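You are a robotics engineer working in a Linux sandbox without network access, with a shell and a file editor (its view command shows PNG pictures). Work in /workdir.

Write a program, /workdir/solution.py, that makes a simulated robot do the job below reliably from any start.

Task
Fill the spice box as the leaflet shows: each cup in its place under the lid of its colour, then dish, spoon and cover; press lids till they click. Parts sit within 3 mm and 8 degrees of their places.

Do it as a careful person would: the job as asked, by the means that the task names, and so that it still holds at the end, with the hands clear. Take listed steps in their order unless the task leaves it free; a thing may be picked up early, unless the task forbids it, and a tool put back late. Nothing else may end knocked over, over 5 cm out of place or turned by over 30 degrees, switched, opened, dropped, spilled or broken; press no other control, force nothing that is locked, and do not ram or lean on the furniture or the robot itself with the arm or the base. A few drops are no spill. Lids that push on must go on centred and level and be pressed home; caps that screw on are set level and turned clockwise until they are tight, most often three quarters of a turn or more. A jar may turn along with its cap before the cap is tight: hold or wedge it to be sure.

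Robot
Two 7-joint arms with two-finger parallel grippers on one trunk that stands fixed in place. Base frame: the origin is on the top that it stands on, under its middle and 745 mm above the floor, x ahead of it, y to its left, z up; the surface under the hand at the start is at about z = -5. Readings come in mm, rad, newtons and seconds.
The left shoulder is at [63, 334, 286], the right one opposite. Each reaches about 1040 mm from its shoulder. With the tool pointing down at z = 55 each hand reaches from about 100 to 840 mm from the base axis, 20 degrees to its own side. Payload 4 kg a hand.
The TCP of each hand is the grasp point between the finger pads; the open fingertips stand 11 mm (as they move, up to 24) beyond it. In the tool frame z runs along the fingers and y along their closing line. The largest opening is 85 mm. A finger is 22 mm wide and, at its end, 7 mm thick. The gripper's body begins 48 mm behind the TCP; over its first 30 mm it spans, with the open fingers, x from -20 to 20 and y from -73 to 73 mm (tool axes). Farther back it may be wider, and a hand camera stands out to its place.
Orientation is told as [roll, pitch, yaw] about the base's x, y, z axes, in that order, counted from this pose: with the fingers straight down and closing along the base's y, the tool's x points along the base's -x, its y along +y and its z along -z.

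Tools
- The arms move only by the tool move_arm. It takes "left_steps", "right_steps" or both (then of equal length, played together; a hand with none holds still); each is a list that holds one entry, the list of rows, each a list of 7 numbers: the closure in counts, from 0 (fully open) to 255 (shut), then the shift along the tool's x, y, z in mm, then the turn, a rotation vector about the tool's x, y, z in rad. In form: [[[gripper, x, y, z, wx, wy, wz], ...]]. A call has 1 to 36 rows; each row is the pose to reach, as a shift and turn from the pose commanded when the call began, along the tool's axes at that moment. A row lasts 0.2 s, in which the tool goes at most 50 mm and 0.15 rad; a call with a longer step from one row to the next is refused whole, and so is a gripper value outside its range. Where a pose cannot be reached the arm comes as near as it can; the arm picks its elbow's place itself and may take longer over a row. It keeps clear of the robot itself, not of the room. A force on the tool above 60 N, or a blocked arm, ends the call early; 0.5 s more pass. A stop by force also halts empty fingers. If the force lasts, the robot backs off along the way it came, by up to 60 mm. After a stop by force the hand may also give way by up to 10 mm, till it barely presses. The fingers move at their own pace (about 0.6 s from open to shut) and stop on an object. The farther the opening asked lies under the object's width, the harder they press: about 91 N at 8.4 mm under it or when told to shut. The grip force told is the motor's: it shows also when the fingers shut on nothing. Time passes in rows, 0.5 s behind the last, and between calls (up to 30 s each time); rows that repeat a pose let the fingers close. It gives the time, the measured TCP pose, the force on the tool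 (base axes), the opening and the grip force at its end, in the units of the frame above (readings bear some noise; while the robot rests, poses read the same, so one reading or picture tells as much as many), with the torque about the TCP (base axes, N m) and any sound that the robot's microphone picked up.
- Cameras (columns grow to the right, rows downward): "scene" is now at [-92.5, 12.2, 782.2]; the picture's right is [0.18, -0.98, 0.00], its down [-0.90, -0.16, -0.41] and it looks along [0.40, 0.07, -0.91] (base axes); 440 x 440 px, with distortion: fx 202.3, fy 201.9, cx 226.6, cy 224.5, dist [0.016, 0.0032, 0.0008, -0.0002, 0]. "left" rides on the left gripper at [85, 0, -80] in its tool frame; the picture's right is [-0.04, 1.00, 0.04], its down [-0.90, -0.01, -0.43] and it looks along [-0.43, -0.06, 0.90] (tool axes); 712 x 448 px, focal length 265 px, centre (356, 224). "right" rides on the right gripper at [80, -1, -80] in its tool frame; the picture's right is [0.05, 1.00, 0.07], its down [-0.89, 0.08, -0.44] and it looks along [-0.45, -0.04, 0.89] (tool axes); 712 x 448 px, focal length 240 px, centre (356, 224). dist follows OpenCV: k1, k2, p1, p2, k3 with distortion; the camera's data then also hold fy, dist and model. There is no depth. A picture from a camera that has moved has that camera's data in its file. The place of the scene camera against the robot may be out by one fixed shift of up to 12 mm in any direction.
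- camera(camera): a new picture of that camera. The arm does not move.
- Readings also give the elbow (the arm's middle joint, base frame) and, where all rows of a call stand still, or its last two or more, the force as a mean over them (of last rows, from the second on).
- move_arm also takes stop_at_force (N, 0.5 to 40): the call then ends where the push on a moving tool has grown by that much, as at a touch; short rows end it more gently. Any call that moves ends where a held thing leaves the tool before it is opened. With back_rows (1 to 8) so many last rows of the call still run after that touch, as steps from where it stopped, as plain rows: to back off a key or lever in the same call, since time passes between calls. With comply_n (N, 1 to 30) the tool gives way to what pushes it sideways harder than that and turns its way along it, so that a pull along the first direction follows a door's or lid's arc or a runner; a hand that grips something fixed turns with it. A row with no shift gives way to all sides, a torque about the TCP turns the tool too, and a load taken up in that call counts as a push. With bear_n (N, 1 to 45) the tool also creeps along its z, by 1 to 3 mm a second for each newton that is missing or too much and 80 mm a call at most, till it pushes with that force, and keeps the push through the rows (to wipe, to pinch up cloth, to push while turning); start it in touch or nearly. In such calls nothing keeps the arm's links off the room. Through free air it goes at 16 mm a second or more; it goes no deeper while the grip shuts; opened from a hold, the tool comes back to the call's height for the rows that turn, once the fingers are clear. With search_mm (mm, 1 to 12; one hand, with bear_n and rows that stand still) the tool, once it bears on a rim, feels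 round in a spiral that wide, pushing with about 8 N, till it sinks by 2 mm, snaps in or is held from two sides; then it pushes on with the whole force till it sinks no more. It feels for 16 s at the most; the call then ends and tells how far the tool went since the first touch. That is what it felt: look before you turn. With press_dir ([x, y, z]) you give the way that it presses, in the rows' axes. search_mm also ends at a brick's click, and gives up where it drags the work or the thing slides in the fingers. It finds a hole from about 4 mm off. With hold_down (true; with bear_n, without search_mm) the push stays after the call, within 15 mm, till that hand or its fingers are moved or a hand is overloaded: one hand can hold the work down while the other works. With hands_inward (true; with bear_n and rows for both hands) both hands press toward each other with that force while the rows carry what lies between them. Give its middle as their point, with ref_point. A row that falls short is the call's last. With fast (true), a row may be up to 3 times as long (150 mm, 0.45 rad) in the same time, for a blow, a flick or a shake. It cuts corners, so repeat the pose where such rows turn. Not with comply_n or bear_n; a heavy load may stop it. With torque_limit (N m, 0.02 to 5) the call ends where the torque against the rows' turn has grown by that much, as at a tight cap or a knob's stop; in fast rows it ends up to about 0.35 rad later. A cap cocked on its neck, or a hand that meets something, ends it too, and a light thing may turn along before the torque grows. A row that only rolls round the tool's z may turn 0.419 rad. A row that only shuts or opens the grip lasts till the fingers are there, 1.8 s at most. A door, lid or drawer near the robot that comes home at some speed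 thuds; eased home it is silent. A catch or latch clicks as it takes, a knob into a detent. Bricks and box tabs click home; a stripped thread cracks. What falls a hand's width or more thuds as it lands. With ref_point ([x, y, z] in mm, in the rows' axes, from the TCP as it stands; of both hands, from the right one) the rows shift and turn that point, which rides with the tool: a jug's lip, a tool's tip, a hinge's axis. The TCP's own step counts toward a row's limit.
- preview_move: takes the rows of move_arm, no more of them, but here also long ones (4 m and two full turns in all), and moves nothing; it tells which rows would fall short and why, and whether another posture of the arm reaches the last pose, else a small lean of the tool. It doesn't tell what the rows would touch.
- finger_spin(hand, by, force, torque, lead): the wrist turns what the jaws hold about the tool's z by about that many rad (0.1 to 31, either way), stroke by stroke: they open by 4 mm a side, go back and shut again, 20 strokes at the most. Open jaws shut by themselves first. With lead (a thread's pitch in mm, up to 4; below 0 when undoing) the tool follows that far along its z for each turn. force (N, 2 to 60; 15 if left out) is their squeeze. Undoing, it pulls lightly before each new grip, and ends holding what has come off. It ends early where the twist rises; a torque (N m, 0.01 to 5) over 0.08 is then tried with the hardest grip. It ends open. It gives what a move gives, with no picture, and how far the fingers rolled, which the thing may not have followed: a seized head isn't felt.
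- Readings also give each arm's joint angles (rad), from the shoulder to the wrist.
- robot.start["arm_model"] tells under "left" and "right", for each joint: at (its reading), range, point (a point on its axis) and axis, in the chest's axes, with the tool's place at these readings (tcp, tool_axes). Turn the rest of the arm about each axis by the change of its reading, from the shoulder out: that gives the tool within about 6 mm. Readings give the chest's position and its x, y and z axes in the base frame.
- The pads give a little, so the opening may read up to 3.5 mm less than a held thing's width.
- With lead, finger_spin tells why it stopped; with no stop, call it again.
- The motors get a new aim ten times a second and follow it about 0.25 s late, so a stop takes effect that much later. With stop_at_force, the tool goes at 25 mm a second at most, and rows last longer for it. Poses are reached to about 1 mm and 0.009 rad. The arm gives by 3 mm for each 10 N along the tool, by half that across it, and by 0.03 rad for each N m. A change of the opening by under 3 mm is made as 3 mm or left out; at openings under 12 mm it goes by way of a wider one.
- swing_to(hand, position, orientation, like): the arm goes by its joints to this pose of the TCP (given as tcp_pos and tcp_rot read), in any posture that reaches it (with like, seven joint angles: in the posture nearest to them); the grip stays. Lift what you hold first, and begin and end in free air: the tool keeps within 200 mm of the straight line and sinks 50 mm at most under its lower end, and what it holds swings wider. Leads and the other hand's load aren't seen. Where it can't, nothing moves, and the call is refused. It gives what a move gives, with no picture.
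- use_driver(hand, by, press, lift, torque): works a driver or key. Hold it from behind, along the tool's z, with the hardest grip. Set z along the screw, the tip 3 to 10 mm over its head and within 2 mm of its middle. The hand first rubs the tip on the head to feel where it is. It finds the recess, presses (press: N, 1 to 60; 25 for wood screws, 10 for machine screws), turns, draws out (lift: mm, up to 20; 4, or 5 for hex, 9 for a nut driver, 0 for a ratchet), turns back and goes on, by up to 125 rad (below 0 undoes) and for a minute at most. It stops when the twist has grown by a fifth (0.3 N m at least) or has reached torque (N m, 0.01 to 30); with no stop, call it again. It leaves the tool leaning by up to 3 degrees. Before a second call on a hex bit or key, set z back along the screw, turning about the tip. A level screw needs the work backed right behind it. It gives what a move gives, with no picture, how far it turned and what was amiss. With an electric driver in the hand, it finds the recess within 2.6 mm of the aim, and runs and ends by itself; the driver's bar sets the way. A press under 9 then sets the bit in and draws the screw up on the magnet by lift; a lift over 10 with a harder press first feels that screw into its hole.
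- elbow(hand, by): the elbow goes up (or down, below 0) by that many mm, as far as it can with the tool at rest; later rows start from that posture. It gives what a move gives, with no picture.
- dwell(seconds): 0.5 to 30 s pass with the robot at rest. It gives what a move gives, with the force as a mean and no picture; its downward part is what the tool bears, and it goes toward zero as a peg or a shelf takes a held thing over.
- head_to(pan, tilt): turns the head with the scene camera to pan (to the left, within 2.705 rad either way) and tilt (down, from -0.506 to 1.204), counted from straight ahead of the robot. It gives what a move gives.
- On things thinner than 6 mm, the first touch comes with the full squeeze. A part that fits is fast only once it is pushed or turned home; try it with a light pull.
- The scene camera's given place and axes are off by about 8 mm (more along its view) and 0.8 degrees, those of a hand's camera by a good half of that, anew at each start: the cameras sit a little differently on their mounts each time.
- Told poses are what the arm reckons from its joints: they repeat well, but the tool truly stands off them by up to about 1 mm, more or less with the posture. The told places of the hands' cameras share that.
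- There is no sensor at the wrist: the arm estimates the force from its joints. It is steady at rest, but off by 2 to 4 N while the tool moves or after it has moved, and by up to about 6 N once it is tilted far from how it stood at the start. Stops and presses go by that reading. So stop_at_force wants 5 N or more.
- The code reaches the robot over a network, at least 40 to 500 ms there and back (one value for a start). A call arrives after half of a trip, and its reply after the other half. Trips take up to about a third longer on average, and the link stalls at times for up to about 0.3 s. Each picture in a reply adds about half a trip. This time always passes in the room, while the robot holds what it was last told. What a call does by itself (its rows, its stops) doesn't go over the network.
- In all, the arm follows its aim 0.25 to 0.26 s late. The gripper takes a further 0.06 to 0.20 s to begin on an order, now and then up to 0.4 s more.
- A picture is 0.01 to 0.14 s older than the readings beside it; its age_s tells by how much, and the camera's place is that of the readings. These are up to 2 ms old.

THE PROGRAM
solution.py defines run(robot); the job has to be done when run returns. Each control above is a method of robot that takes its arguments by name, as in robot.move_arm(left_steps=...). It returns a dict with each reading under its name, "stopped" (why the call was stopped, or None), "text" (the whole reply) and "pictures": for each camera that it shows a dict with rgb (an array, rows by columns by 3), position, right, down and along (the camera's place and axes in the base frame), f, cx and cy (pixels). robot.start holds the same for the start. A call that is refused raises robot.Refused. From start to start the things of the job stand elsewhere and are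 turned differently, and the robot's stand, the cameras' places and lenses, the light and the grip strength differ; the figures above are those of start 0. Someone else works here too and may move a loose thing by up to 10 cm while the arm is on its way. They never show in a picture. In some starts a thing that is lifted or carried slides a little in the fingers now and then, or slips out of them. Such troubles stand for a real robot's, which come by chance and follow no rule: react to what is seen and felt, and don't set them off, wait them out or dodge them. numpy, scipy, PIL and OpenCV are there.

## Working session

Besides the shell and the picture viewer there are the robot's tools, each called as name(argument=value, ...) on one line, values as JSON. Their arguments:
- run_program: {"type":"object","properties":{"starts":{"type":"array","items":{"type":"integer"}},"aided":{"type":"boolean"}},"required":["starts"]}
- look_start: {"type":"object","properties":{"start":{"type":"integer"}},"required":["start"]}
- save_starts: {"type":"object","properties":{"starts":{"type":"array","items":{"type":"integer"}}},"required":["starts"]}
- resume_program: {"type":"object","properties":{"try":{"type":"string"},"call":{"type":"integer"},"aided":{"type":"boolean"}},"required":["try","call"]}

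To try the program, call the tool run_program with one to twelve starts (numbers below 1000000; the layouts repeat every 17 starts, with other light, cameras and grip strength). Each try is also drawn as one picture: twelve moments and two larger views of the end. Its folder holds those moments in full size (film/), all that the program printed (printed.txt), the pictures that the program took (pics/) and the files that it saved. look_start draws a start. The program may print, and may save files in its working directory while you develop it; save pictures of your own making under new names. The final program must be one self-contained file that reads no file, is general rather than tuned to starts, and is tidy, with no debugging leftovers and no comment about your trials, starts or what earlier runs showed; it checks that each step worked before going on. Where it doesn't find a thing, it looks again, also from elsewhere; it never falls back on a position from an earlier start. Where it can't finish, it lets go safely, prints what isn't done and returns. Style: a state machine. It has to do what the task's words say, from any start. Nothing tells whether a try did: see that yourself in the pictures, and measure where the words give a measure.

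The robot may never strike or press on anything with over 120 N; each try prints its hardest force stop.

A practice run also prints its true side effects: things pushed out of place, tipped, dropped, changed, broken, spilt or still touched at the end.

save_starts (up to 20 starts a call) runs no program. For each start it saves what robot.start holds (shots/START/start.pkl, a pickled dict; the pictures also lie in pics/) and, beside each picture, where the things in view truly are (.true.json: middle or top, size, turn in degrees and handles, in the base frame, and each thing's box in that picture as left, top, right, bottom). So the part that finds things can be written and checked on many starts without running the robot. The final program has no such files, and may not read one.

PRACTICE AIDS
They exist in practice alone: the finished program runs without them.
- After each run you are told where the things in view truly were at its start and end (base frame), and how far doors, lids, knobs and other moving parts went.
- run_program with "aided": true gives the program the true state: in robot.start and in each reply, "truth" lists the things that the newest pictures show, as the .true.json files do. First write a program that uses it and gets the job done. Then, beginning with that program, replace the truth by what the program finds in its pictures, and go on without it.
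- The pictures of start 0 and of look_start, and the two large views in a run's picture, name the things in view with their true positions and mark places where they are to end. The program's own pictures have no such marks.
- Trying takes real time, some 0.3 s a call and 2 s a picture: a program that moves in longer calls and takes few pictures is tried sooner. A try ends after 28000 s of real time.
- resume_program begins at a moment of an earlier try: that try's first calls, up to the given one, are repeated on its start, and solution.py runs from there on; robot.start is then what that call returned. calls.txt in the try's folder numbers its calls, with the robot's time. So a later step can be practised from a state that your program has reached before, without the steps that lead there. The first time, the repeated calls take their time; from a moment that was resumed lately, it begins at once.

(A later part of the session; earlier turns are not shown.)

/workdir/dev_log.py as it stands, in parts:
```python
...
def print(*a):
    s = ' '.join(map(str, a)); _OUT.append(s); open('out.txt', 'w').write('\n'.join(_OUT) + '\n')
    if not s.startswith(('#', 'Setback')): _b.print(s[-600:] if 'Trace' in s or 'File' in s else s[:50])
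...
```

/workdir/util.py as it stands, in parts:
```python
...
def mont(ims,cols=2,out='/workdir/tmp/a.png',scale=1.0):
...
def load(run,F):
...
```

View /workdir/runs/029_start10039/film.png

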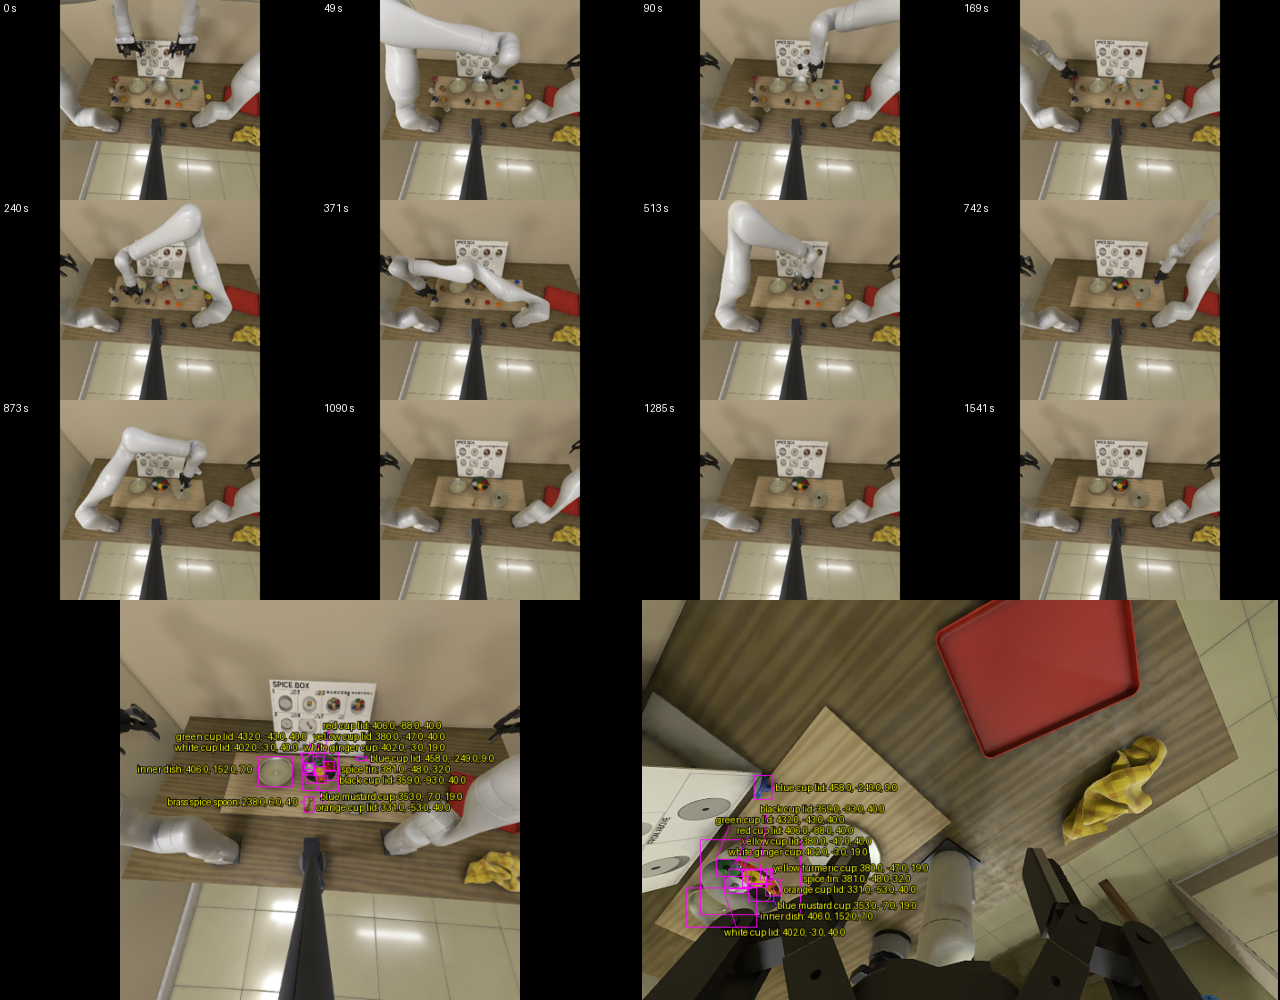

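```bash
cd /workdir && cp full.py tmp/good_029.py && cat full.py dev_log.py > solution.py && grep -n "camera\|move_arm" runs/029_start10039/calls.txt | wc -l && ls runs/029_start10039/pics/*.png | tail -70 | xargs -n1 basename | tr '\n' ' '
```

```text
538
482_left.png 486_left.png 489_left.png 493_left.png 501_left.png 507_right.png 511_right.png 514_right.png 517_right.png 521_right.png 529_left.png 532_left.png 535_left.png 538_left.png 542_left.png 546_left.png 553_right.png 557_right.png 560_right.png 563_right.png 566_right.png 570_right.png 577_right.png 580_right.png 586_left.png 590_left.png 593_left.png 597_left.png 601_left.png 607_right.png 611_right.png 615_right.png 618_right.png 622_right.png 628_left.png 631_left.png 634_left.png 637_left.png 641_left.png 645_left.png 653_right.png 656_right.png 659_right.png 662_right.png 665_right.png 669_right.png 672_right.png 680_right.png 686_left.png 690_left.png 693_left.png 697_left.png 701_left.png 707_right.png 711_right.png 714_right.png 717_right.png 722_right.png 728_left.png 731_left.png 734_left.png 737_left.png 741_left.png 745_left.png 750_right.png 753_right.png 756_right.png 759_right.png 763_right.png 767_right.png 
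```

run_program(starts=[10039,11043], aided=true)

```text
start 10039: the program ran to its end; ended at 955 s after 452 calls; force stops 0; side effects: none; picture: runs/030_start10039/film.png
truly, at the start (base frame, mm): spice tin middle [380.0, -48.0, 32.0], turned -107.0 degrees; yellow turmeric cup middle [275.0, 264.0, 15.0], turned -166.0 degrees; red chilli cup middle [484.0, 366.0, 12.0], turned -36.0 degrees; green coriander cup middle [190.0, 230.0, 12.0], turned 6.0 degrees; white ginger cup middle [368.0, 383.0, 12.0], turned -31.0 degrees; blue mustard cup middle [280.0, 342.0, 15.0], turned -125.0 degrees; orange cumin cup middle [378.0, 286.0, 15.0], turned 40.0 degrees; black pepper cup middle [243.0, 63.0, 15.0], turned -19.0 degrees; inner dish middle [406.0, 152.0, 7.0], turned -171.0 degrees; brass spice spoon middle [238.0, 6.0, 4.0], turned 159.0 degrees; yellow cup lid middle [269.0, -468.0, 1.0], turned 108.0 degrees; red cup lid middle [229.0, -104.0, 8.0], turned -92.0 degrees; green cup lid middle [360.0, -368.0, 8.0], turned -92.0 degrees; white cup lid middle [150.0, -400.0, 8.0], turned 119.0 degrees; blue cup lid middle [421.0, -399.0, 8.0], turned 15.0 degrees; orange cup lid middle [205.0, -197.0, 8.0], turned -64.0 degrees
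truly, at the end (base frame, mm): spice tin middle [380.0, -49.0, 32.0], turned -107.0 degrees; yellow turmeric cup middle [379.0, -49.0, 19.0], turned 167.0 degrees; green coriander cup middle [430.0, -45.0, 19.0], turned 100.0 degrees; white ginger cup middle [400.0, -4.0, 19.0], turned 15.0 degrees; blue mustard cup middle [350.0, -8.0, 19.0], turned 175.0 degrees; orange cumin cup middle [329.0, -53.0, 19.0], turned -8.0 degrees; black pepper cup middle [358.0, -94.0, 19.0], turned -38.0 degrees; inner dish middle [380.0, -50.0, 60.0], turned 178.0 degrees; brass spice spoon middle [355.0, -62.0, 60.0], turned -153.0 degrees; yellow cup lid middle [379.0, -49.0, 40.0], turned -169.0 degrees; red cup lid middle [408.0, -90.0, 40.0], turned -33.0 degrees; green cup lid middle [430.0, -45.0, 40.0], turned -60.0 degrees; white cup lid middle [400.0, -4.0, 40.0], turned 161.0 degrees; blue cup lid middle [350.0, -8.0, 40.0], turned -2.0 degrees; orange cup lid middle [329.0, -53.0, 40.0], turned -16.0 degrees; black cup lid middle [358.0, -94.0, 40.0], turned -4.0 degrees
The spice box is filled and closed.

start 11043: the program ran to its end; ended at 884 s after 463 calls; force stops 0; side effects: none; picture: runs/030_start11043/film.png
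truly, at the start (base frame, mm): spice tin middle [388.0, -10.0, 40.0], turned -99.0 degrees; yellow turmeric cup middle [190.0, 353.0, 21.0], turned -154.0 degrees; red chilli cup middle [257.0, 143.0, 21.0], turned -157.0 degrees; green coriander cup middle [61.0, 86.0, 13.0], turned -3.0 degrees; white ginger cup middle [369.0, 408.0, 13.0], turned 37.0 degrees; blue mustard cup middle [219.0, 55.0, 21.0], turned -168.0 degrees; orange cumin cup middle [364.0, 312.0, 21.0], turned -47.0 degrees; black pepper cup middle [467.0, 353.0, 21.0], turned 35.0 degrees; inner dish middle [397.0, 173.0, 12.0], turned -2.0 degrees; brass spice spoon middle [261.0, -41.0, 8.0], turned -77.0 degrees; yellow cup lid middle [335.0, -387.0, 13.0], turned 32.0 degrees; red cup lid middle [603.0, -362.0, 5.0], turned -55.0 degrees; green cup lid middle [237.0, -120.0, 13.0], turned 51.0 degrees; white cup lid middle [106.0, -217.0, 5.0], turned 31.0 degrees; blue cup lid middle [424.0, -432.0, 12.0], turned -135.0 degrees; orange cup lid middle [272.0, -187.0, 13.0], turned -154.0 degrees
truly, at the end (base frame, mm): spice tin middle [389.0, -8.0, 40.0], turned -99.0 degrees; yellow turmeric cup middle [390.0, -8.0, 25.0], turned -178.0 degrees; green coriander cup middle [442.0, 5.0, 25.0], turned -99.0 degrees; white ginger cup middle [407.0, 45.0, 25.0], turned -82.0 degrees; blue mustard cup middle [353.0, 31.0, 25.0], turned -157.0 degrees; orange cumin cup middle [337.0, -19.0, 25.0], turned -54.0 degrees; black pepper cup middle [373.0, -60.0, 25.0], turned 68.0 degrees; inner dish middle [389.0, -7.0, 70.0], turned -25.0 degrees; brass spice spoon middle [364.0, -24.0, 70.0], turned -146.0 degrees; yellow cup lid middle [390.0, -8.0, 48.0], turned 81.0 degrees; red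 cup lid middle [427.0, -48.0, 48.0], turned 49.0 degrees; green cup lid middle [442.0, 5.0, 48.0], turned 44.0 degrees; white cup lid middle [407.0, 45.0, 48.0], turned -73.0 degrees; blue cup lid middle [353.0, 31.0, 48.0], turned -62.0 degrees; orange cup lid middle [337.0, -19.0, 48.0], turned -113.0 degrees; spice tin cover middle [389.0, -8.0, 84.0], turned 118.0 degrees
The spice box is filled and closed.
```

```bash
cd /workdir && sed -n '395,480p' runs/029_start10039/calls.txt | cut -c1-110 | grep -n "camera\|stopp\|dwell" ; cat runs/029_start10039/pics/570_right.json | head -c 700
```

```text
7:401 864.5 s camera
11:405 875.2 s camera
18:412 886.7 s camera
27:421 910.7 s camera
30:424 916.5 s camera
36:430 945.0 s camera
40:434 953.0 s camera
43:437 959.2 s camera
47:441 968.4 s camera
54:448 984.6 s camera
60:454 998.2 s camera
64:458 1006.6 s camera
67:461 1011.8 s camera
70:464 1017.1 s camera
74:468 1024.2 s camera
81:475 1042.1 s camera
84:478 1045.7 s camera
{"position": [321.2, -56.9, 305.1], "right": [0.9535, 0.3014, 0.0027], "down": [0.2709, -0.8609, 0.4307], "along": [0.1322, -0.4099, -0.9025], "f": 260.6, "cx": 356.0, "cy": 224.0, "age_s": 0.025}
```

```bash
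cd /workdir && sed -n 1,400p src/d_shapes.py
```

```text
# ---------------------------------------------------------------- shapes
# A curve has a row for each of its points: the point, its tangent, and a sign that tells
# whether the picture is brighter (1) or darker (-1) on its left as seen from above, or either (0).

def circle(radius, z=0.0, count=48, sign=0, x=0.0):
    angles = np.arange(count) * 2 * np.pi / count
    c, s, o = np.cos(angles), np.sin(angles), np.zeros(count)
    return np.column_stack([x + radius * c, radius * s, o + z, -s, c, o, o + sign])


def disc(radius, z):
    return np.concatenate([circle(radius * share, z, 24) for share in (1 / 3, 2 / 3, 1)])


def line(a, b, count, sign=0):
    a, b = np.asarray(a, float), np.asarray(b, float)
    return np.array([[*(a + (k + 0.5) / count * (b - a)), *unit(b - a), sign] for k in range(count)])


def rectangle(half_x, half_y, count, sign=0):
    corners = [(half_x, half_y, 0), (-half_x, half_y, 0), (-half_x, -half_y, 0), (half_x, -half_y, 0)]
    return np.concatenate([line(corners[i - 1], corners[i], count, sign) for i in range(4)])


def faces(curve, eye):
    """Where the wall that stands on a curve turns its outside to the eye."""
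    return np.sum(np.cross(curve[:, 3:6], UP) * (eye - curve[:, :3]), axis=1) > 0


def silhouette(curve, depth, eye):
    """The outline of a slab with this top edge: its foot on the near side, its top on the far side."""
    return curve - np.outer(faces(curve, eye), [0, 0, depth, 0, 0, 0, 0])


def drum_outline(top, foot, eye):
    """What an eye sees, from any side, of the two end circles of a drum and of its flanks."""
    near = faces(top, eye)
    flanks = [line(top[i, :3], foot[i, :3], int(top[i, 2] - foot[i, 2]) // 4)
              for i in np.flatnonzero(near != np.roll(near, 1))]
    return [top[near | (eye[2] > top[0, 2])], foot[near | (eye[2] < foot[0, 2])]] + flanks


class Board(Estimate):
    """The board's top: x, y, z, the bearing toward the leaflet, its depth and its length."""

    def __init__(self, x, y, facing, z=3.0, length=BOARD_SIZE[0]):
        super().__init__([x, y, z, facing, BOARD_SIZE[1], length], [20, 20, 0, 0.05, 10, 25])

    @property
    def frame(self):
        return pose(self.values[:3], turn(UP * self.values[3]))

    def outline(self, view):
        return rectangle(150, 400, 40, 1)

    def place(self, points, view=None):
        return apply(self.frame, points * [self.values[4] / 300, self.values[5] / 800, 1])

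    def inset(self, point):
        """How far a point lies inside the board's edge."""
        return float(np.min(self.values[4:] / 2 - np.abs(apply(inverse(self.frame), point)[:2])))


class Leaflet(Estimate):
    """The leaning sheet: x, y, z of the middle of its lower edge, the bearing of its back, and its slope."""

    def __init__(self, place, facing):
        super().__init__([*place, facing, LEAFLET_SLOPE], [30, 30, 2, 0.08, 0.02])

    @property
    def stand(self):
        return pose(self.values[:3], turn(UP * self.values[3]))

    @property
    def frame(self):
        """x runs to the reader's right and y up the sheet, from its middle."""
        return (self.stand @ pose(rotation=turn(-UP * np.pi / 2) @ turn([self.values[4], 0, 0]))
                @ pose((0, LEAFLET_SIZE[1] / 2, 0)))

    def outline(self, view):
        return rectangle(LEAFLET_SIZE[0] / 2, LEAFLET_SIZE[1] / 2, 30)

    def place(self, points, view=None):
        return apply(self.frame, points)


class Pads(Estimate):
    """The edges of the open finger pads, which tell how a camera sits on its hand."""

    def __init__(self, opening):
        super().__init__([], [])
        y, tip = opening / 2 + 0.1, tip_reach(opening)
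        heel = tip - 37.2
        edges = np.concatenate([
            line((9, y, tip), (-9, y, tip), 12), line((9, y, heel), (-9, y, heel), 10),
            line((-11, y, tip - 3), (-11, y, heel + 2), 16), line((-11, y + 0.5, heel), (-11, y + 3.5, heel), 4),
            line((11, y + 1.4, tip - 3), (11, y + 1.4, heel + 2), 14), line((11, y + 2, heel), (11, y + 6, heel), 8),
            line((11, y + PAD_THICK, tip - 10), (11, y + PAD_THICK, heel + 2), 12)])
        self.edges = np.concatenate([edges, edges * [1, -1, 1, 1, -1, 1, 1]])

    def outline(self, view):
        return self.edges

    def place(self, points, view):
        return apply(view.tool, points)


class Grip:
    """A way to hold a part: where the fingertips meet in the part's axes, and the tool's axes there.

    On a flat part the fingers feel for what lies under them, by up to sink beyond that pose.
    """

    def __init__(self, tips, axes, width, room, for_fitting=True, risk=0.0, sink=0.0, swivels=False):
        self.tool = pose(tips - axes[:, 2] * tip_reach(width), axes)
        self.width, self.for_fitting, self.risk, self.sink, self.swivels = width, for_fitting, risk, sink, swivels
        self.opening, self.release = width + room, width + room / 2 + 1


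def knob_grips(radius, foot):
    """Grips across an upright knob that keep the fingertips just over its foot."""
    return [Grip(UP * (foot + 1.5 + 11 * np.sin(abs(lean))), pointing_down(0, lean), 2 * radius, 11, abs(lean) < 0.2,
                 8 * abs(lean)) for lean in (0, 0.17, -0.17, 0.35, -0.35, 0.5, -0.5)]


def turning_grips(radius, waist):
    """Grips across the waist of a toppled round part, with the fingers at any angle to its axis."""
    tools = [pointing_down(0, lean) for lean in np.arange(-np.pi, np.pi, np.pi / 16)]
    return [Grip(UP * waist + 4 * axes[:, 2], axes, 2 * radius - 0.5, 12, False) for axes in tools]


class Part(Estimate):
    """A part of the set: x, y, z of the middle of its widest circle, and its turn since its frame was last set.

    RADIUS is that circle's, FOOT and TOP are how far the part reaches below and above it.
    DIP is how far it sinks, on being fitted, past the first rim that it could meet.
    DRUMS are the cylinders that it is made of: radius, lower end, upper end and, if hollow, inner radius.
    RESTS are the tilts at which it rests on a level surface, FALLS those at which it is looked for after a fall.
    TILTS are those at which it can be let go when it is being righted: it then falls upright, or part of the way.
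    """
    RADIUS = FOOT = TOP = DIP = 0.0
    SPREAD = (10, 10, 5, 0.15, 0.15, 0)
    DRUMS = FALLS = TILTS = ()
    RESTS = (0.0,)
    LEAST_SUPPORT = 0.3
    ROUND, CLICKS = True, False
    COLOURS = (None,)

    def __init__(self, size, place=(0, 0, 0), yaw=0.0, colour=None):
        super().__init__([*place, 0, 0, 0], self.SPREAD)
        self.size, self.colour, self.axes = size, colour, turn(UP * yaw)
        self.views = []

    @property
    def name(self):
        return " ".join(filter(None, [self.colour, type(self).__name__.lower()]))

    @property
    def scale(self):
        return self.size.values[0]

    @property
    def centre(self):
        return self.values[:3].copy()

    @property
    def frame(self):
        return pose(self.values[:3], turn(self.values[3:]) @ self.axes)

    @frame.setter
    def frame(self, matrix):
        self.values[:], self.axes = (*matrix[:3, 3], 0, 0, 0), matrix[:3, :3].copy()
        self.expected = self.values.copy()
        self.spread[5] = 0.2 if self.is_toppled else self.SPREAD[5]

    @property
    def is_toppled(self):
        return tilt_of(self.axes) > 0.8

    @property
    def nearest_rest(self):
        return min(self.RESTS, key=lambda rest: abs(rest - tilt_of(self.frame)))

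    def at(self, frame):
        """A like part at another pose."""
        twin = type(self)(self.size, colour=self.colour)
        twin.frame = frame
        return twin

    def end_over_end(self):
        return self.at(pose(self.place(-UP * self.FOOT), self.frame[:3, :3] * [1, -1, -1]))

    @property
    def middle(self):
        return self.place(UP * (self.TOP - self.FOOT) / 2)

    def resting(self, point, axes):
        """A like part with these axes that touches the level surface over a point of it."""
        balls = self.at(pose(rotation=axes)).beads()
        return self.at(pose(point - [*balls[:, :2].mean(axis=0), balls[:, 2].min()], axes))

    def place(self, points, view=None):
        return apply(self.frame, np.asarray(points) * self.scale)

    def local(self, points):
        return apply(inverse(self.frame), points) / self.scale

    def outline(self, view):
        return np.concatenate(self.curves(self.local(view.eye)))

    def curves(self, eye):
        raise NotImplementedError

    def patches(self, eye):
        """The surfaces that tell its colour, by their names in TONES."""
        return {}

    def solids(self):
        return [Drum(self.frame, *np.multiply(drum, self.scale)) for drum in self.DRUMS]

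    def beads(self):
        return np.concatenate([solid.beads() for solid in self.solids()])


class Tin(Part):
    RADIUS, FOOT, INNER, FLOOR, RING = 81.0, 70.0, 78.7, 66.7, 52.0
    SPREAD = (10, 10, 5, 0, 0, 0)
    DRUMS = ((RADIUS, -FOOT, 0, INNER), (RADIUS, -FOOT, -FLOOR))

    def curves(self, eye):
        floor = circle(self.INNER + 0.4, -self.FLOOR, 40)
        at_rim = floor[:, :2] + (eye[:2] - floor[:, :2]) * self.FLOOR / (eye[2] + self.FLOOR)
        return [circle(self.RADIUS, 0, 90), circle(self.INNER, 0, 90), floor[np.hypot(*at_rim.T) < self.INNER - 4]]


class Dish(Part):
    RADIUS, FOOT, INNER, FLOOR, POST, FLANGE, DIP = 81.0, 17.0, 74.8, 13.0, 6.0, 2.0, 15.0
    DRUMS = ((RADIUS, -FOOT, 0, INNER), (INNER, -FOOT, -FLOOR), (POST, -FLOOR, 0))
    LEAST_SUPPORT = 0.36

    def curves(self, eye):
        return [silhouette(circle(self.RADIUS, 0, 90), self.FLANGE, eye), circle(self.INNER, 0, 90),
                circle(self.POST - 0.5, 0, 12)]

    def grips(self):
        return knob_grips(self.POST * self.scale, -self.FLOOR * self.scale)


class Cover(Part):
    RADIUS, FOOT, TOP, KNOB, DISC, DIP = 85.0, 13.0, 16.0, 12.0, 3.0, 10.0
    DRUMS = ((RADIUS, -FOOT, 0), (KNOB, 0, TOP))
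    LEAST_SUPPORT = 0.4
    CLICKS = True

    def curves(self, eye):
        knob = circle(self.KNOB - 0.5, self.TOP, 30, -1)
        return [circle(self.RADIUS - 0.4, -2, 120), silhouette(knob, self.TOP, eye)]

    def grips(self):
        return knob_grips(self.KNOB * self.scale, 0)


class Cup(Part):
    RADIUS, FOOT, INNER, BAND, SPICE, DIP = 25.0, 34.0, 22.5, 3.0, 8.0, 34.0
    DRUMS = ((RADIUS, -FOOT, 0),)
    RESTS = (0.0, np.pi / 2, np.pi)
    FALLS, TILTS = (0.55, 1.1, np.pi / 2, 2.1, 2.6, 2.95), (0.3, 0.6, np.pi / 2)
    LEAST_SUPPORT = 0.35
    COLOURS = COLOURS

    def curves(self, eye):
        foot = circle(self.RADIUS - 1.3, -self.FOOT, 40)
        if self.is_toppled or elevation(eye) < 0.3:
            band = circle(self.RADIUS, -self.BAND, 40)
            return (drum_outline(circle(self.RADIUS, 0, 40), foot, eye) + [band[faces(band, eye)]]
                    + [circle(self.INNER, 0, 40)] * int(elevation(eye) > 0.45))
        return [circle(self.RADIUS, 0, 40, 1), circle(self.INNER, 0, 40, -1), foot[faces(foot, eye * [0.4, 0.4, 1])]]

    def patches(self, eye):
        wall = np.concatenate([circle(self.RADIUS - 0.5, z, 36) for z in (-10, -16, -22, -28)])
        wall = wall[faces(wall, eye * [0.3, 0.3, 1])]
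        if self.is_toppled:
            return {"lid": disc(18, -self.FOOT) if tilt_of(self.axes) > 2.3 else wall}
        return {"wall": wall, "spice": disc(12, -4)}

    def mouth(self, eye):
        """What the eye sees of the steel rim and of the spice, by kind of surface."""
        band = circle(self.RADIUS - 0.3, -self.BAND / 2)
        flank = [("steel", band[faces(band, eye * [0.35, 0.35, 1])])] * (abs(elevation(eye)) < 0.9)
        return flank + [("steel", circle(self.INNER + 1.1, -0.4)), ("spice", circle(12))] * (elevation(eye) > 0.3)

    def grips(self):
        """Pinches of the wall, which need little room, and grips across the cup, which hold it better."""
        inside, outside = np.sqrt((self.INNER * self.scale) ** 2 - 11 ** 2), self.RADIUS * self.scale
        if self.is_toppled:
            waist = -self.FOOT / 2 * self.scale
            by_ends = [Grip(UP * waist, turn([0, np.pi / 2, 0]) @ pointing_down(side), -2 * waist, 12, False, 1)
                       for side in (np.pi / 2, -np.pi / 2)]
            return turning_grips(outside, waist) + by_ends
        tips = np.array([0, (inside + outside) / 2, 1.3 - self.SPICE * self.scale])
        return ([Grip(tips, pointing_down(side), outside - inside, 9, risk=7) for side in (0, np.pi)]
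                + [Grip(-UP * 14, pointing_down(0), 2 * outside, 11)]
                + [Grip(np.array([8 * np.tan(lean), 0, -18]), pointing_down(0, lean), 2 * outside, 11, False,
                        8 * abs(lean)) for lean in (0.2, -0.2, 0.4, -0.4, 0.55, -0.55)])


class Lid(Part):
    RADIUS, FOOT, TOP, KNOB, PLUG, DISC, DIP = 25.0, 8.0, 12.0, 7.5, 20.5, 3.0, 5.0
    DRUMS = ((RADIUS, -FOOT, 0), (KNOB, 0, TOP))
    RESTS = (0.0, 2.55, np.pi)
    FALLS, TILTS = (0.55, 1.0, np.pi / 2, 2.1, 2.55, 3.0), (0.8, 1.0, 1.2, 1.35, 2.42)
    COLOURS = COLOURS
    CLICKS = True

    def curves(self, eye):
        if elevation(eye) > 0.45:
            return [silhouette(circle(self.RADIUS, -1.3, 56), 1.2, eye), circle(self.KNOB - 0.7, self.TOP, 20)]
        side, waist = np.sign(eye[2]), -self.DISC / 2
        rest = np.concatenate([circle(self.PLUG, -self.FOOT, 20),
                               *drum_outline(circle(self.KNOB, self.TOP, 12), circle(self.KNOB, 0, 12), eye)])
        share = (waist - rest[:, 2:3]) / (eye[2] - rest[:, 2:3])
        crossing = np.linalg.norm(rest[:, :2] + share * (eye[:2] - rest[:, :2]), axis=1)
        return [silhouette(circle(self.RADIUS, waist + side, 48), 2 * side, eye),
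                rest[(share[:, 0] < 0) | (crossing > self.RADIUS)]]

    def patches(self, eye):
        if elevation(eye) > 0.45:
            return {"lid": np.concatenate([circle(radius, 0, 24) for radius in (13, 17, 21)])}
        return {"lid": disc(16, -5)}

    def grips(self):
        if self.is_toppled:
            return turning_grips(self.RADIUS * self.scale, -self.DISC)
        return knob_grips(self.KNOB * self.scale, 0)


class Spoon(Part):
    """Its frame lies in the middle of the ring's top, with x toward the bowl."""
    RADIUS, FOOT, TOP, HOLE, BOWL, LENGTH, HANDLE, DIP = 11.5, 4.0, 6.0, 7.2, 13.4, 56.3, 4.0, 13.0
    SPREAD = (10, 10, 5, 0.15, 0.15, 0.3)
    ROUND = False

    def curves(self, eye):
        ring, bowl = circle(self.RADIUS, 0, 28), circle(self.BOWL, self.TOP - 2, 32, x=self.LENGTH)
        start, end, edge = self.RADIUS + 1, self.LENGTH - self.BOWL - 1, self.HANDLE - 0.3
        flat = np.concatenate([ring[ring[:, 0] < 9], circle(self.HOLE, 0, 20) * [1, 1, 1, -1, -1, -1, 1],
                               line((start, -edge, 0), (end, -edge, 0), 12),
                               line((end, edge, 0), (start, edge, 0), 12)])
        return [silhouette(flat, self.FOOT - 0.7, eye), silhouette(bowl[bowl[:, 0] > end + 3], 2, eye)]

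    def solids(self):
        pieces = np.array([(self.LENGTH, self.BOWL, -self.FOOT, self.TOP), (0, self.RADIUS, -self.FOOT, 0)]
                          + [(x, self.HANDLE + 1, -self.FOOT, 0) for x in (15, 23, 31, 39)]) * self.scale
        return [Drum(self.frame @ pose((x, 0, 0)), *drum) for x, *drum in pieces]

    def grips(self):
        """Grips across the handle; and across the bowl, for getting it away from a tall neighbour."""
        handle, bowl = np.array([(27, 0, 0.8 - self.FOOT), (self.LENGTH, 0, 0.5)]) * self.scale
        narrow, wide = 2 * self.HANDLE * self.scale, 2 * self.BOWL * self.scale
        return ([Grip(handle, pointing_down(side), narrow, 11, sink=5) for side in (np.pi, 0)]
                + [Grip(bowl, pointing_down(side), wide, 11, False, 1, sink=2, swivels=True)
                   for side in np.arange(12) * np.pi / 6])


class Hold(Estimate):
    """How a held part has slid between the pads: along the tool's x and z, round its y and, if it can, round its z."""

    def __init__(self, part, grip, slide=(0, 0, 0)):
        super().__init__([*slide, 0], [2, 1, 0.1, 0.1 * grip.swivels])
        self.part, self.grip = part, grip

    @property
    def frame(self):
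        """The part's pose in the tool's frame."""
        x, z, pitch, swivel = self.values
        pivot = UP * (tip_reach(self.grip.width) - 3)
        return pose(pivot + (x, 0, z), turn([0, pitch, swivel])) @ pose(-pivot) @ inverse(self.grip.tool)

    @property
    def has_slid(self):
        return np.hypot(*self.values[:2]) > 4 or abs(self.values[2]) > 0.06

    def as_grip(self):
        grip = copy.copy(self.grip)
        grip.tool = inverse(self.frame)
        return grip

    def outline(self, view):
        return self.part.at(view.tool @ self.frame).outline(view)

    def place(self, points, view):
        return apply(view.tool @ self.frame, points * self.part.scale)
```

```bash
cd /workdir && cat > t33.py <<'E'
import sys,glob,json,numpy as np,cv2
from util import mont
run=sys.argv[1]; P=np.array(eval(sys.argv[2]),float); a,b=int(sys.argv[3]),int(sys.argv[4]); R=float(sys.argv[5]) if len(sys.argv)>5 else 80
ims=[]
for f in sorted(glob.glob(f'runs/{run}/pics/*.png')):
    n=int(f.split('/')[-1].split('_')[0])
    if not a<=n<=b or 'scene' in f: continue
    c=json.load(open(f[:-4]+'.json')); d=P-c['position']; z=d@c['along']
    if z<20: continue
    u,v=c['cx']+c['f']*(d@c['right'])/z,c['cy']+c['f']*(d@c['down'])/z
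    if not(0<u<712 and 0<v<448): continue
    k=110/(R*c['f']/z); im=cv2.warpAffine(cv2.imread(f),np.array([[k,0,110-k*u],[0,k,110-k*v]]),(220,220),flags=cv2.INTER_CUBIC)
    cv2.putText(im,str(n),(3,14),0,0.5,(0,255,255),1); ims.append(im)
print(len(ims)); mont(ims[:20],5)
E
python3 t33.py 029_start10039 "[458,-249,9]" 340 600
```

```text
25
```

View /workdir/tmp/a.png

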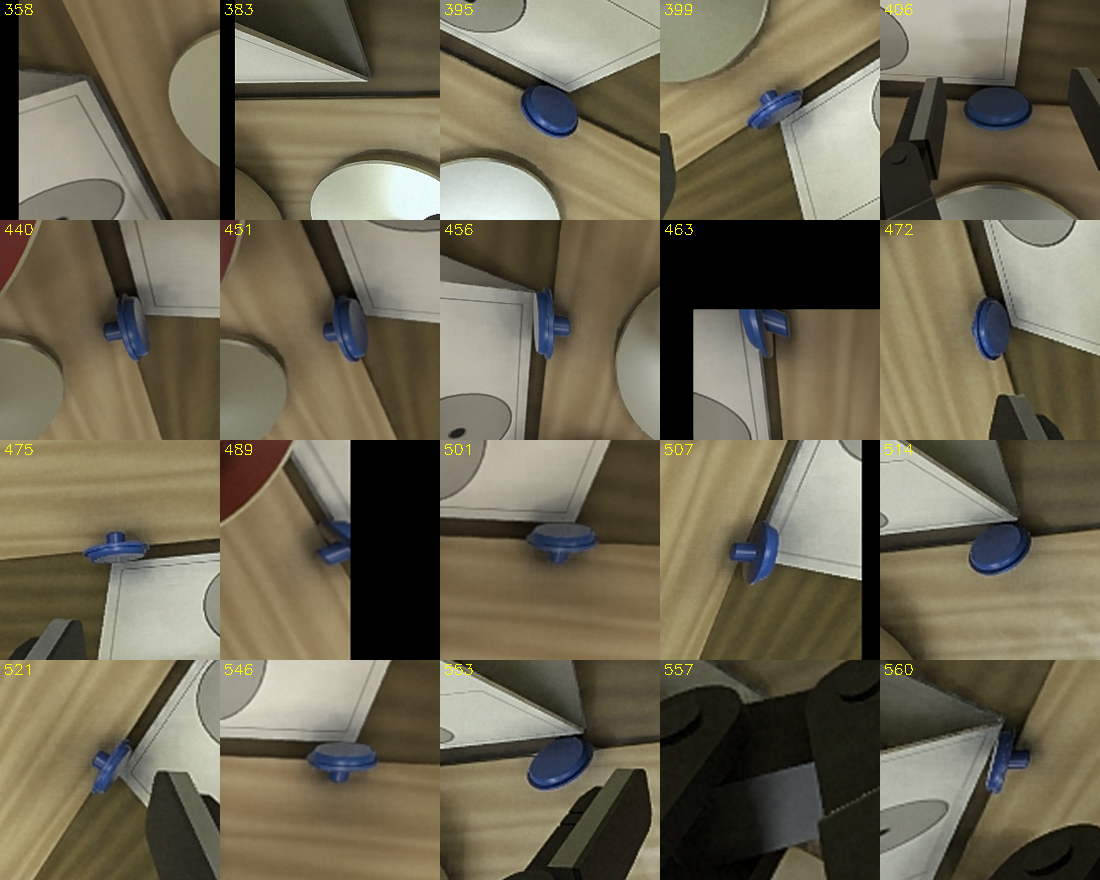

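```bash
cd /workdir && grep -n "lid" runs/030_start10039/out.txt | head -20; cat src/a_head.py | sed -n 1,60p; cat src/i_pilot.py
```

```text
33:Setback in sight: the white cup has slid in the fingers
57:#195 453s choose yellow lid right risk 1.4 w 14.4 drop 0 cost 4.9 
63:#215 491s choose red lid right risk 0.0 w 14.4 drop 0 cost 2.9 
69:#235 527s choose green lid right risk 0.0 w 14.4 drop 0 cost 3.2 
75:#257 568s choose white lid left risk 1.4 w 14.4 drop 0 cost 13.7 
77:Setback in approach: the left arm finds no way to the white lid
79:#262 580s choose white lid right risk 4.0 w 14.4 drop 0 cost 15.0 RELAY
84:#276 609s choose white lid left risk 0.0 w 14.4 drop 0 cost 3.9 
90:#300 659s choose blue lid right risk 0.0 w 14.4 drop 0 cost 3.4 
96:#323 702s choose orange lid left risk 0.0 w 14.4 drop 0 cost 3.1 
102:#345 746s choose black lid left risk 1.4 w 14.4 drop 0 cost 6.3 
111:#374 804s choose white lid left risk 0.0 w 14.4 drop 0 cost 1.4 
"""Fills the spice box as its leaflet shows: cups, lids, dish, spoon, cover.

Lengths are in mm, angles in rad, poses are 4x4 matrices in the robot's base frame.
The parts' measures below are nominal; the set's true scale is measured on the tin.
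"""
import contextlib
import copy
import functools
import itertools
from collections import Counter, namedtuple

import cv2
import numpy as np
from scipy import fft
from scipy.ndimage import maximum_filter
from scipy.optimize import linear_sum_assignment
from scipy.spatial.transform import Rotation

HANDS = ("left", "right")
COLOURS = ("yellow", "red", "green", "white", "blue", "orange", "black")
# Red, green and blue of each of these colours on each kind of surface, in percent of the leaflet's paper.
TONES = {
    "wall": ((47, 39, 13), (42, 17, 10), (19, 28, 13), (52, 51, 44), (21, 24, 31), (49, 27, 9), (20, 17, 12)),
    "spice": ((81, 58, 18), (55, 22, 17), (69, 63, 43), (70, 64, 50), (28, 24, 23), (62, 54, 41), (18, 17, 15)),
    "lid": ((97, 84, 27), (69, 21, 18), (28, 53, 31), (102, 104, 106), (25, 39, 70), (96, 52, 22), (25, 25, 25)),
    "print": ((86, 72, 28), (63, 25, 24), (30, 43, 28), (89, 87, 84), (26, 32, 51), (80, 44, 25), (32, 27, 26)),
}
UP = np.array([0.0, 0.0, 1.0])

BOARD_SIZE, BOARD_THICK = (820.0, 301.0), 8.0
LEAFLET_SIZE, LEAFLET_SLOPE = (420.0, 297.0), 1.045
# Where the leaflet draws the lids and the spoon, the ring's radius there, and how the drawings foreshorten depth.
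DRAWN_LIDS, DRAWN_SPOON, DRAWN_RING, DRAWN_SQUASH = (151.0, 73.0), (-57.0, -19.0), 18.3, 0.83
PAD_THICK = 6.5
FULL_OPENING = 85.0
TOOL_AT_ZERO = np.diag([-1.0, 1.0, -1.0])
MOST_ROWS, ROW_STEP, ROW_TURN = 36, 44.0, 0.125
CARRY_STEP = 36.0
HOME_HEIGHT = 330.0
HOVER = 60.0
TOUCH_FORCE, PRESS_FORCE = 6.0, 42.0
PLACE_LIMIT, TURN_LIMIT, NUDGE_LIMIT = 2.5, np.radians(7), 1.5
MOST_SETBACKS, MOST_TRIES, MOST_NUDGES = 14, 5, 2
LEAST_HOLD_SUPPORT = 0.2
PLAIN_COST = 9.0

# In the board's frame (x toward the leaflet, y to the left): how far ahead, left and right the arms may go;
# the spots that the hands look at and the region that they show; the same for a part that has rolled away.
WORK_ZONE = (350, 670, 900)
SURVEY_SPOTS = ((80, 380), (-200, 360), (-210, 110), (-210, -130), (-190, -370), (120, -360))
SURVEY_REGION = ((-420, 340), (-600, 600))
OUTER_SPOTS = ((240, 380), (220, 540), (-20, 560), (-300, 560), (240, -400), (220, -720), (-50, -640), (-330, -600))
OUTER_REGION = ((-450, 400), (-1000, 700))


# ---------------------------------------------------------------- getting about

class Pilot:
    """Plans and makes the arms' moves through free air. One arm works while the other waits at its home."""

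    def __init__(self, rig, bench):
        self.rig, self.bench = rig, bench

    def solids(self, arm, skip=(), other_at_home=True):
        other = self.rig.other(arm)
        return self.bench.solids(skip) + TRUNK + arm.base + other.rods(other.home if other_at_home else None)

    @staticmethod
    def body(arm, tool, hand):
        """Balls that cover the arm at a pose, from half way up its upper link to the given balls of the hand."""
        upper, fore, wrist = (rod.beads() for rod in arm.links(tool, arm.elbow(tool)))
        return np.concatenate([upper[len(upper) // 2:], fore, wrist, carried(tool, hand)])

    def margin(self, arm, tools, hand, solids):
        return clearance(np.concatenate([self.body(arm, tool, hand) for tool in tools]), solids)

    def is_clear(self, arm, path, ends, hand, solids):
        """Whether a way keeps in reach and clear of things, or at least does so no worse than these ends of it."""
        return (min(map(arm.slack, path)) >= min(0.0, *map(arm.slack, ends)) - 3
                and self.margin(arm, path, hand, solids) >= min(8.0, self.margin(arm, ends, hand, solids) - 0.5))

    def way_up(self, arm, tool, hand, solids):
        """The corners of a way from a pose to the travelling height; it edges away from the robot if that is near."""
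        lift = UP * max(0.0, self.bench.ceiling - carried(tool, hand)[:, 2].min())
        robot = [solid for solid in solids if isinstance(solid, Rod)]
        plain = [tool, shifted(tool, lift)]
        if self.margin(arm, plain, hand, robot) > 45:
            return plain
        ways = [[tool, shifted(tool, share * lift), shifted(tool, lift + 80 * heading(angle))]
                for share in (1, 0.6, 0) for angle in np.arange(8) * np.pi / 4]
        ways.sort(key=lambda way: -self.margin(arm, way[-1:], hand, robot))
        return next((way for way in ways if self.is_clear(arm, through(way, 15), [tool], hand, solids)), plain)

    def route(self, arm, goal):
        """A clear way to a pose: straight if it is near, else up, round the arm's base and down; or None."""
        hand, solids = np.concatenate([arm.hand_beads(arm.opening), arm.load]), self.solids(arm, other_at_home=False)
        step = CARRY_STEP if len(arm.load) else ROW_STEP
        ends = [arm.aim, goal]
        if np.linalg.norm(goal[:3, 3] - arm.aim[:3, 3]) < 80 and angle_between(*ends) < 0.3:
            path = straight(*ends, step / 2)
            if self.is_clear(arm, path, ends, hand, solids):
                return path
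        up, down = (self.way_up(arm, tool, hand, solids) for tool in ends)
        a, b = arm.to_polar(up[-1]), arm.to_polar(down[-1])
        a[5] += 2 * np.pi * np.round((arm.winding - a[5]) / (2 * np.pi))
        for higher, outward in ((0, 0), (60, 0), (40, 120), (40, -120), (160, 0), (160, 150), (160, -150)):
            bulge = np.array([0, outward, higher, 0, 0, 0])
            across = paced(lambda t: arm.from_polar(a + t * (b - a) + np.sin(np.pi * t) * bulge), step)
            if self.is_clear(arm, across, [up[-1], down[-1]], hand, solids):
                return through(up, step)[:-1] + across[:-1] + through(down[::-1], step)
        return None

    def move(self, arm, goal, then=()):
        """Goes to a pose if there is a way to it and on through the poses in then; tells whether it got there."""
        path = self.route(arm, goal)
        if path is None or not arm.can_follow(path + through([goal, *then])):
            return False
        arrived = arm.follow(path + [goal])
        if self.rig.readings["stopped"]:
            raise Setback(f"the {arm.side} arm was stopped on its way: {self.rig.readings['stopped']}")
        arm.trim()
        return arrived

    def untwist(self, arm):
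        """Folds an arm, where it is or else at home, and straightens its joints; tells whether it could."""
        here = arm.folded(arm.to_polar(arm.aim)[0])
        clear = self.margin(arm, [here], arm.hand_beads(arm.opening), self.solids(arm, other_at_home=False)) > 50
        folded = (clear and self.move(arm, here)) or self.move(arm, arm.home)
        if folded:
            arm.straighten()
        return folded

    def travel(self, arm, goal, then=()):
        """Like move, with the other arm sent home first, and untwisting where the joints near their ends."""
        other = self.rig.other(arm)
        if not self.park(other):
            raise Setback(f"the {other.side} arm finds no way home")
        if arm.twist > 1.3 and not len(arm.load):
            self.untwist(arm)
        return self.move(arm, goal, then) or (arm.twist > 0.5 and self.untwist(arm) and self.move(arm, goal, then))

    def rise(self, arm):
        """Lifts the hand, with what it holds, straight up to where it can travel."""
        lowest = carried(arm.pose, np.concatenate([arm.hand_beads(arm.opening), arm.load]))[:, 2].min()
        if lowest < self.bench.ceiling:
            arm.go(shifted(arm.aim, UP * (self.bench.ceiling - lowest + arm.pose[2, 3] - arm.aim[2, 3])), 12)
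            arm.trim()

    @staticmethod
    def is_home(arm):
        return np.linalg.norm(arm.pose[:3, 3] - arm.home[:3, 3]) < 15

    def park(self, arm):
        """Takes an arm home, with its elbow out of the other's way; tells whether it got there."""
        if not self.is_home(arm) and (self.move(arm, arm.home) or (self.untwist(arm) and self.move(arm, arm.home))):
            arm.straighten()
        return self.is_home(arm)

    def choose_home(self, arm):
        """A folded pose that is clear of the room and leaves the board to the other arm."""
        solids, hand = self.bench.solids() + TRUNK, arm.hand_beads(FULL_OPENING)
        middle = self.bench.board.frame[:3, 3]

        def worth(tool):
            return (4 * min(self.margin(arm, [tool], hand, solids), 60) + min(flat_distance(tool[:3, 3], middle), 520)
                    + min(flat_distance(tool[:3, 3], self.rig.other(arm).shoulder), 880)
                    - 40 * abs(arm.to_polar(tool)[0]))

        arm.home = max(map(arm.folded, np.arange(-1.6, 1.7, 0.1)), key=worth)

    def vantages(self, arm, target, distance, direction=-UP, roll=None):
        """Reachable poses from which a hand's camera looks at a point, each with its cost."""
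        gaze, now = arm.camera[:3, :3] @ unit([0, -0.18, 1]), arm.to_polar(arm.aim)[5] if roll is None else roll
        for side, lean in itertools.product(np.arange(0, 2 * np.pi, np.pi / 12), (0, 0.3, -0.3, 0.6)):
            axes = pointing_down(side, lean)
            tool = pose(target - axes @ (distance * gaze + arm.camera[:3, 3]), axes)
            ease = arm.ease(tool)
            if ease > 5:
                askew = np.arccos(np.clip(axes @ gaze @ direction, -1, 1))
                yield askew + abs(lean) + 0.15 * abs(arm.to_polar(tool)[5] - now) + 3 / ease, tool

    def look_at(self, target, distance, direction=-UP, arms=None, roll=None):
        """A hand's view of a point, or None if neither hand gets one."""
        options = [(cost + flat_distance(target, arm.shoulder) / 600, arm, tool) for arm in arms or self.rig.arms
                   for cost, tool in self.vantages(arm, target, distance, direction, roll)]
        for _, arm, tool in sorted(options, key=lambda option: option[0]):
            if self.margin(arm, [tool], arm.hand_beads(FULL_OPENING), self.solids(arm)) > 15:
                arm.opening = FULL_OPENING
                if self.travel(arm, tool):
                    return self.bench.note(arm.look())
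        return None
```

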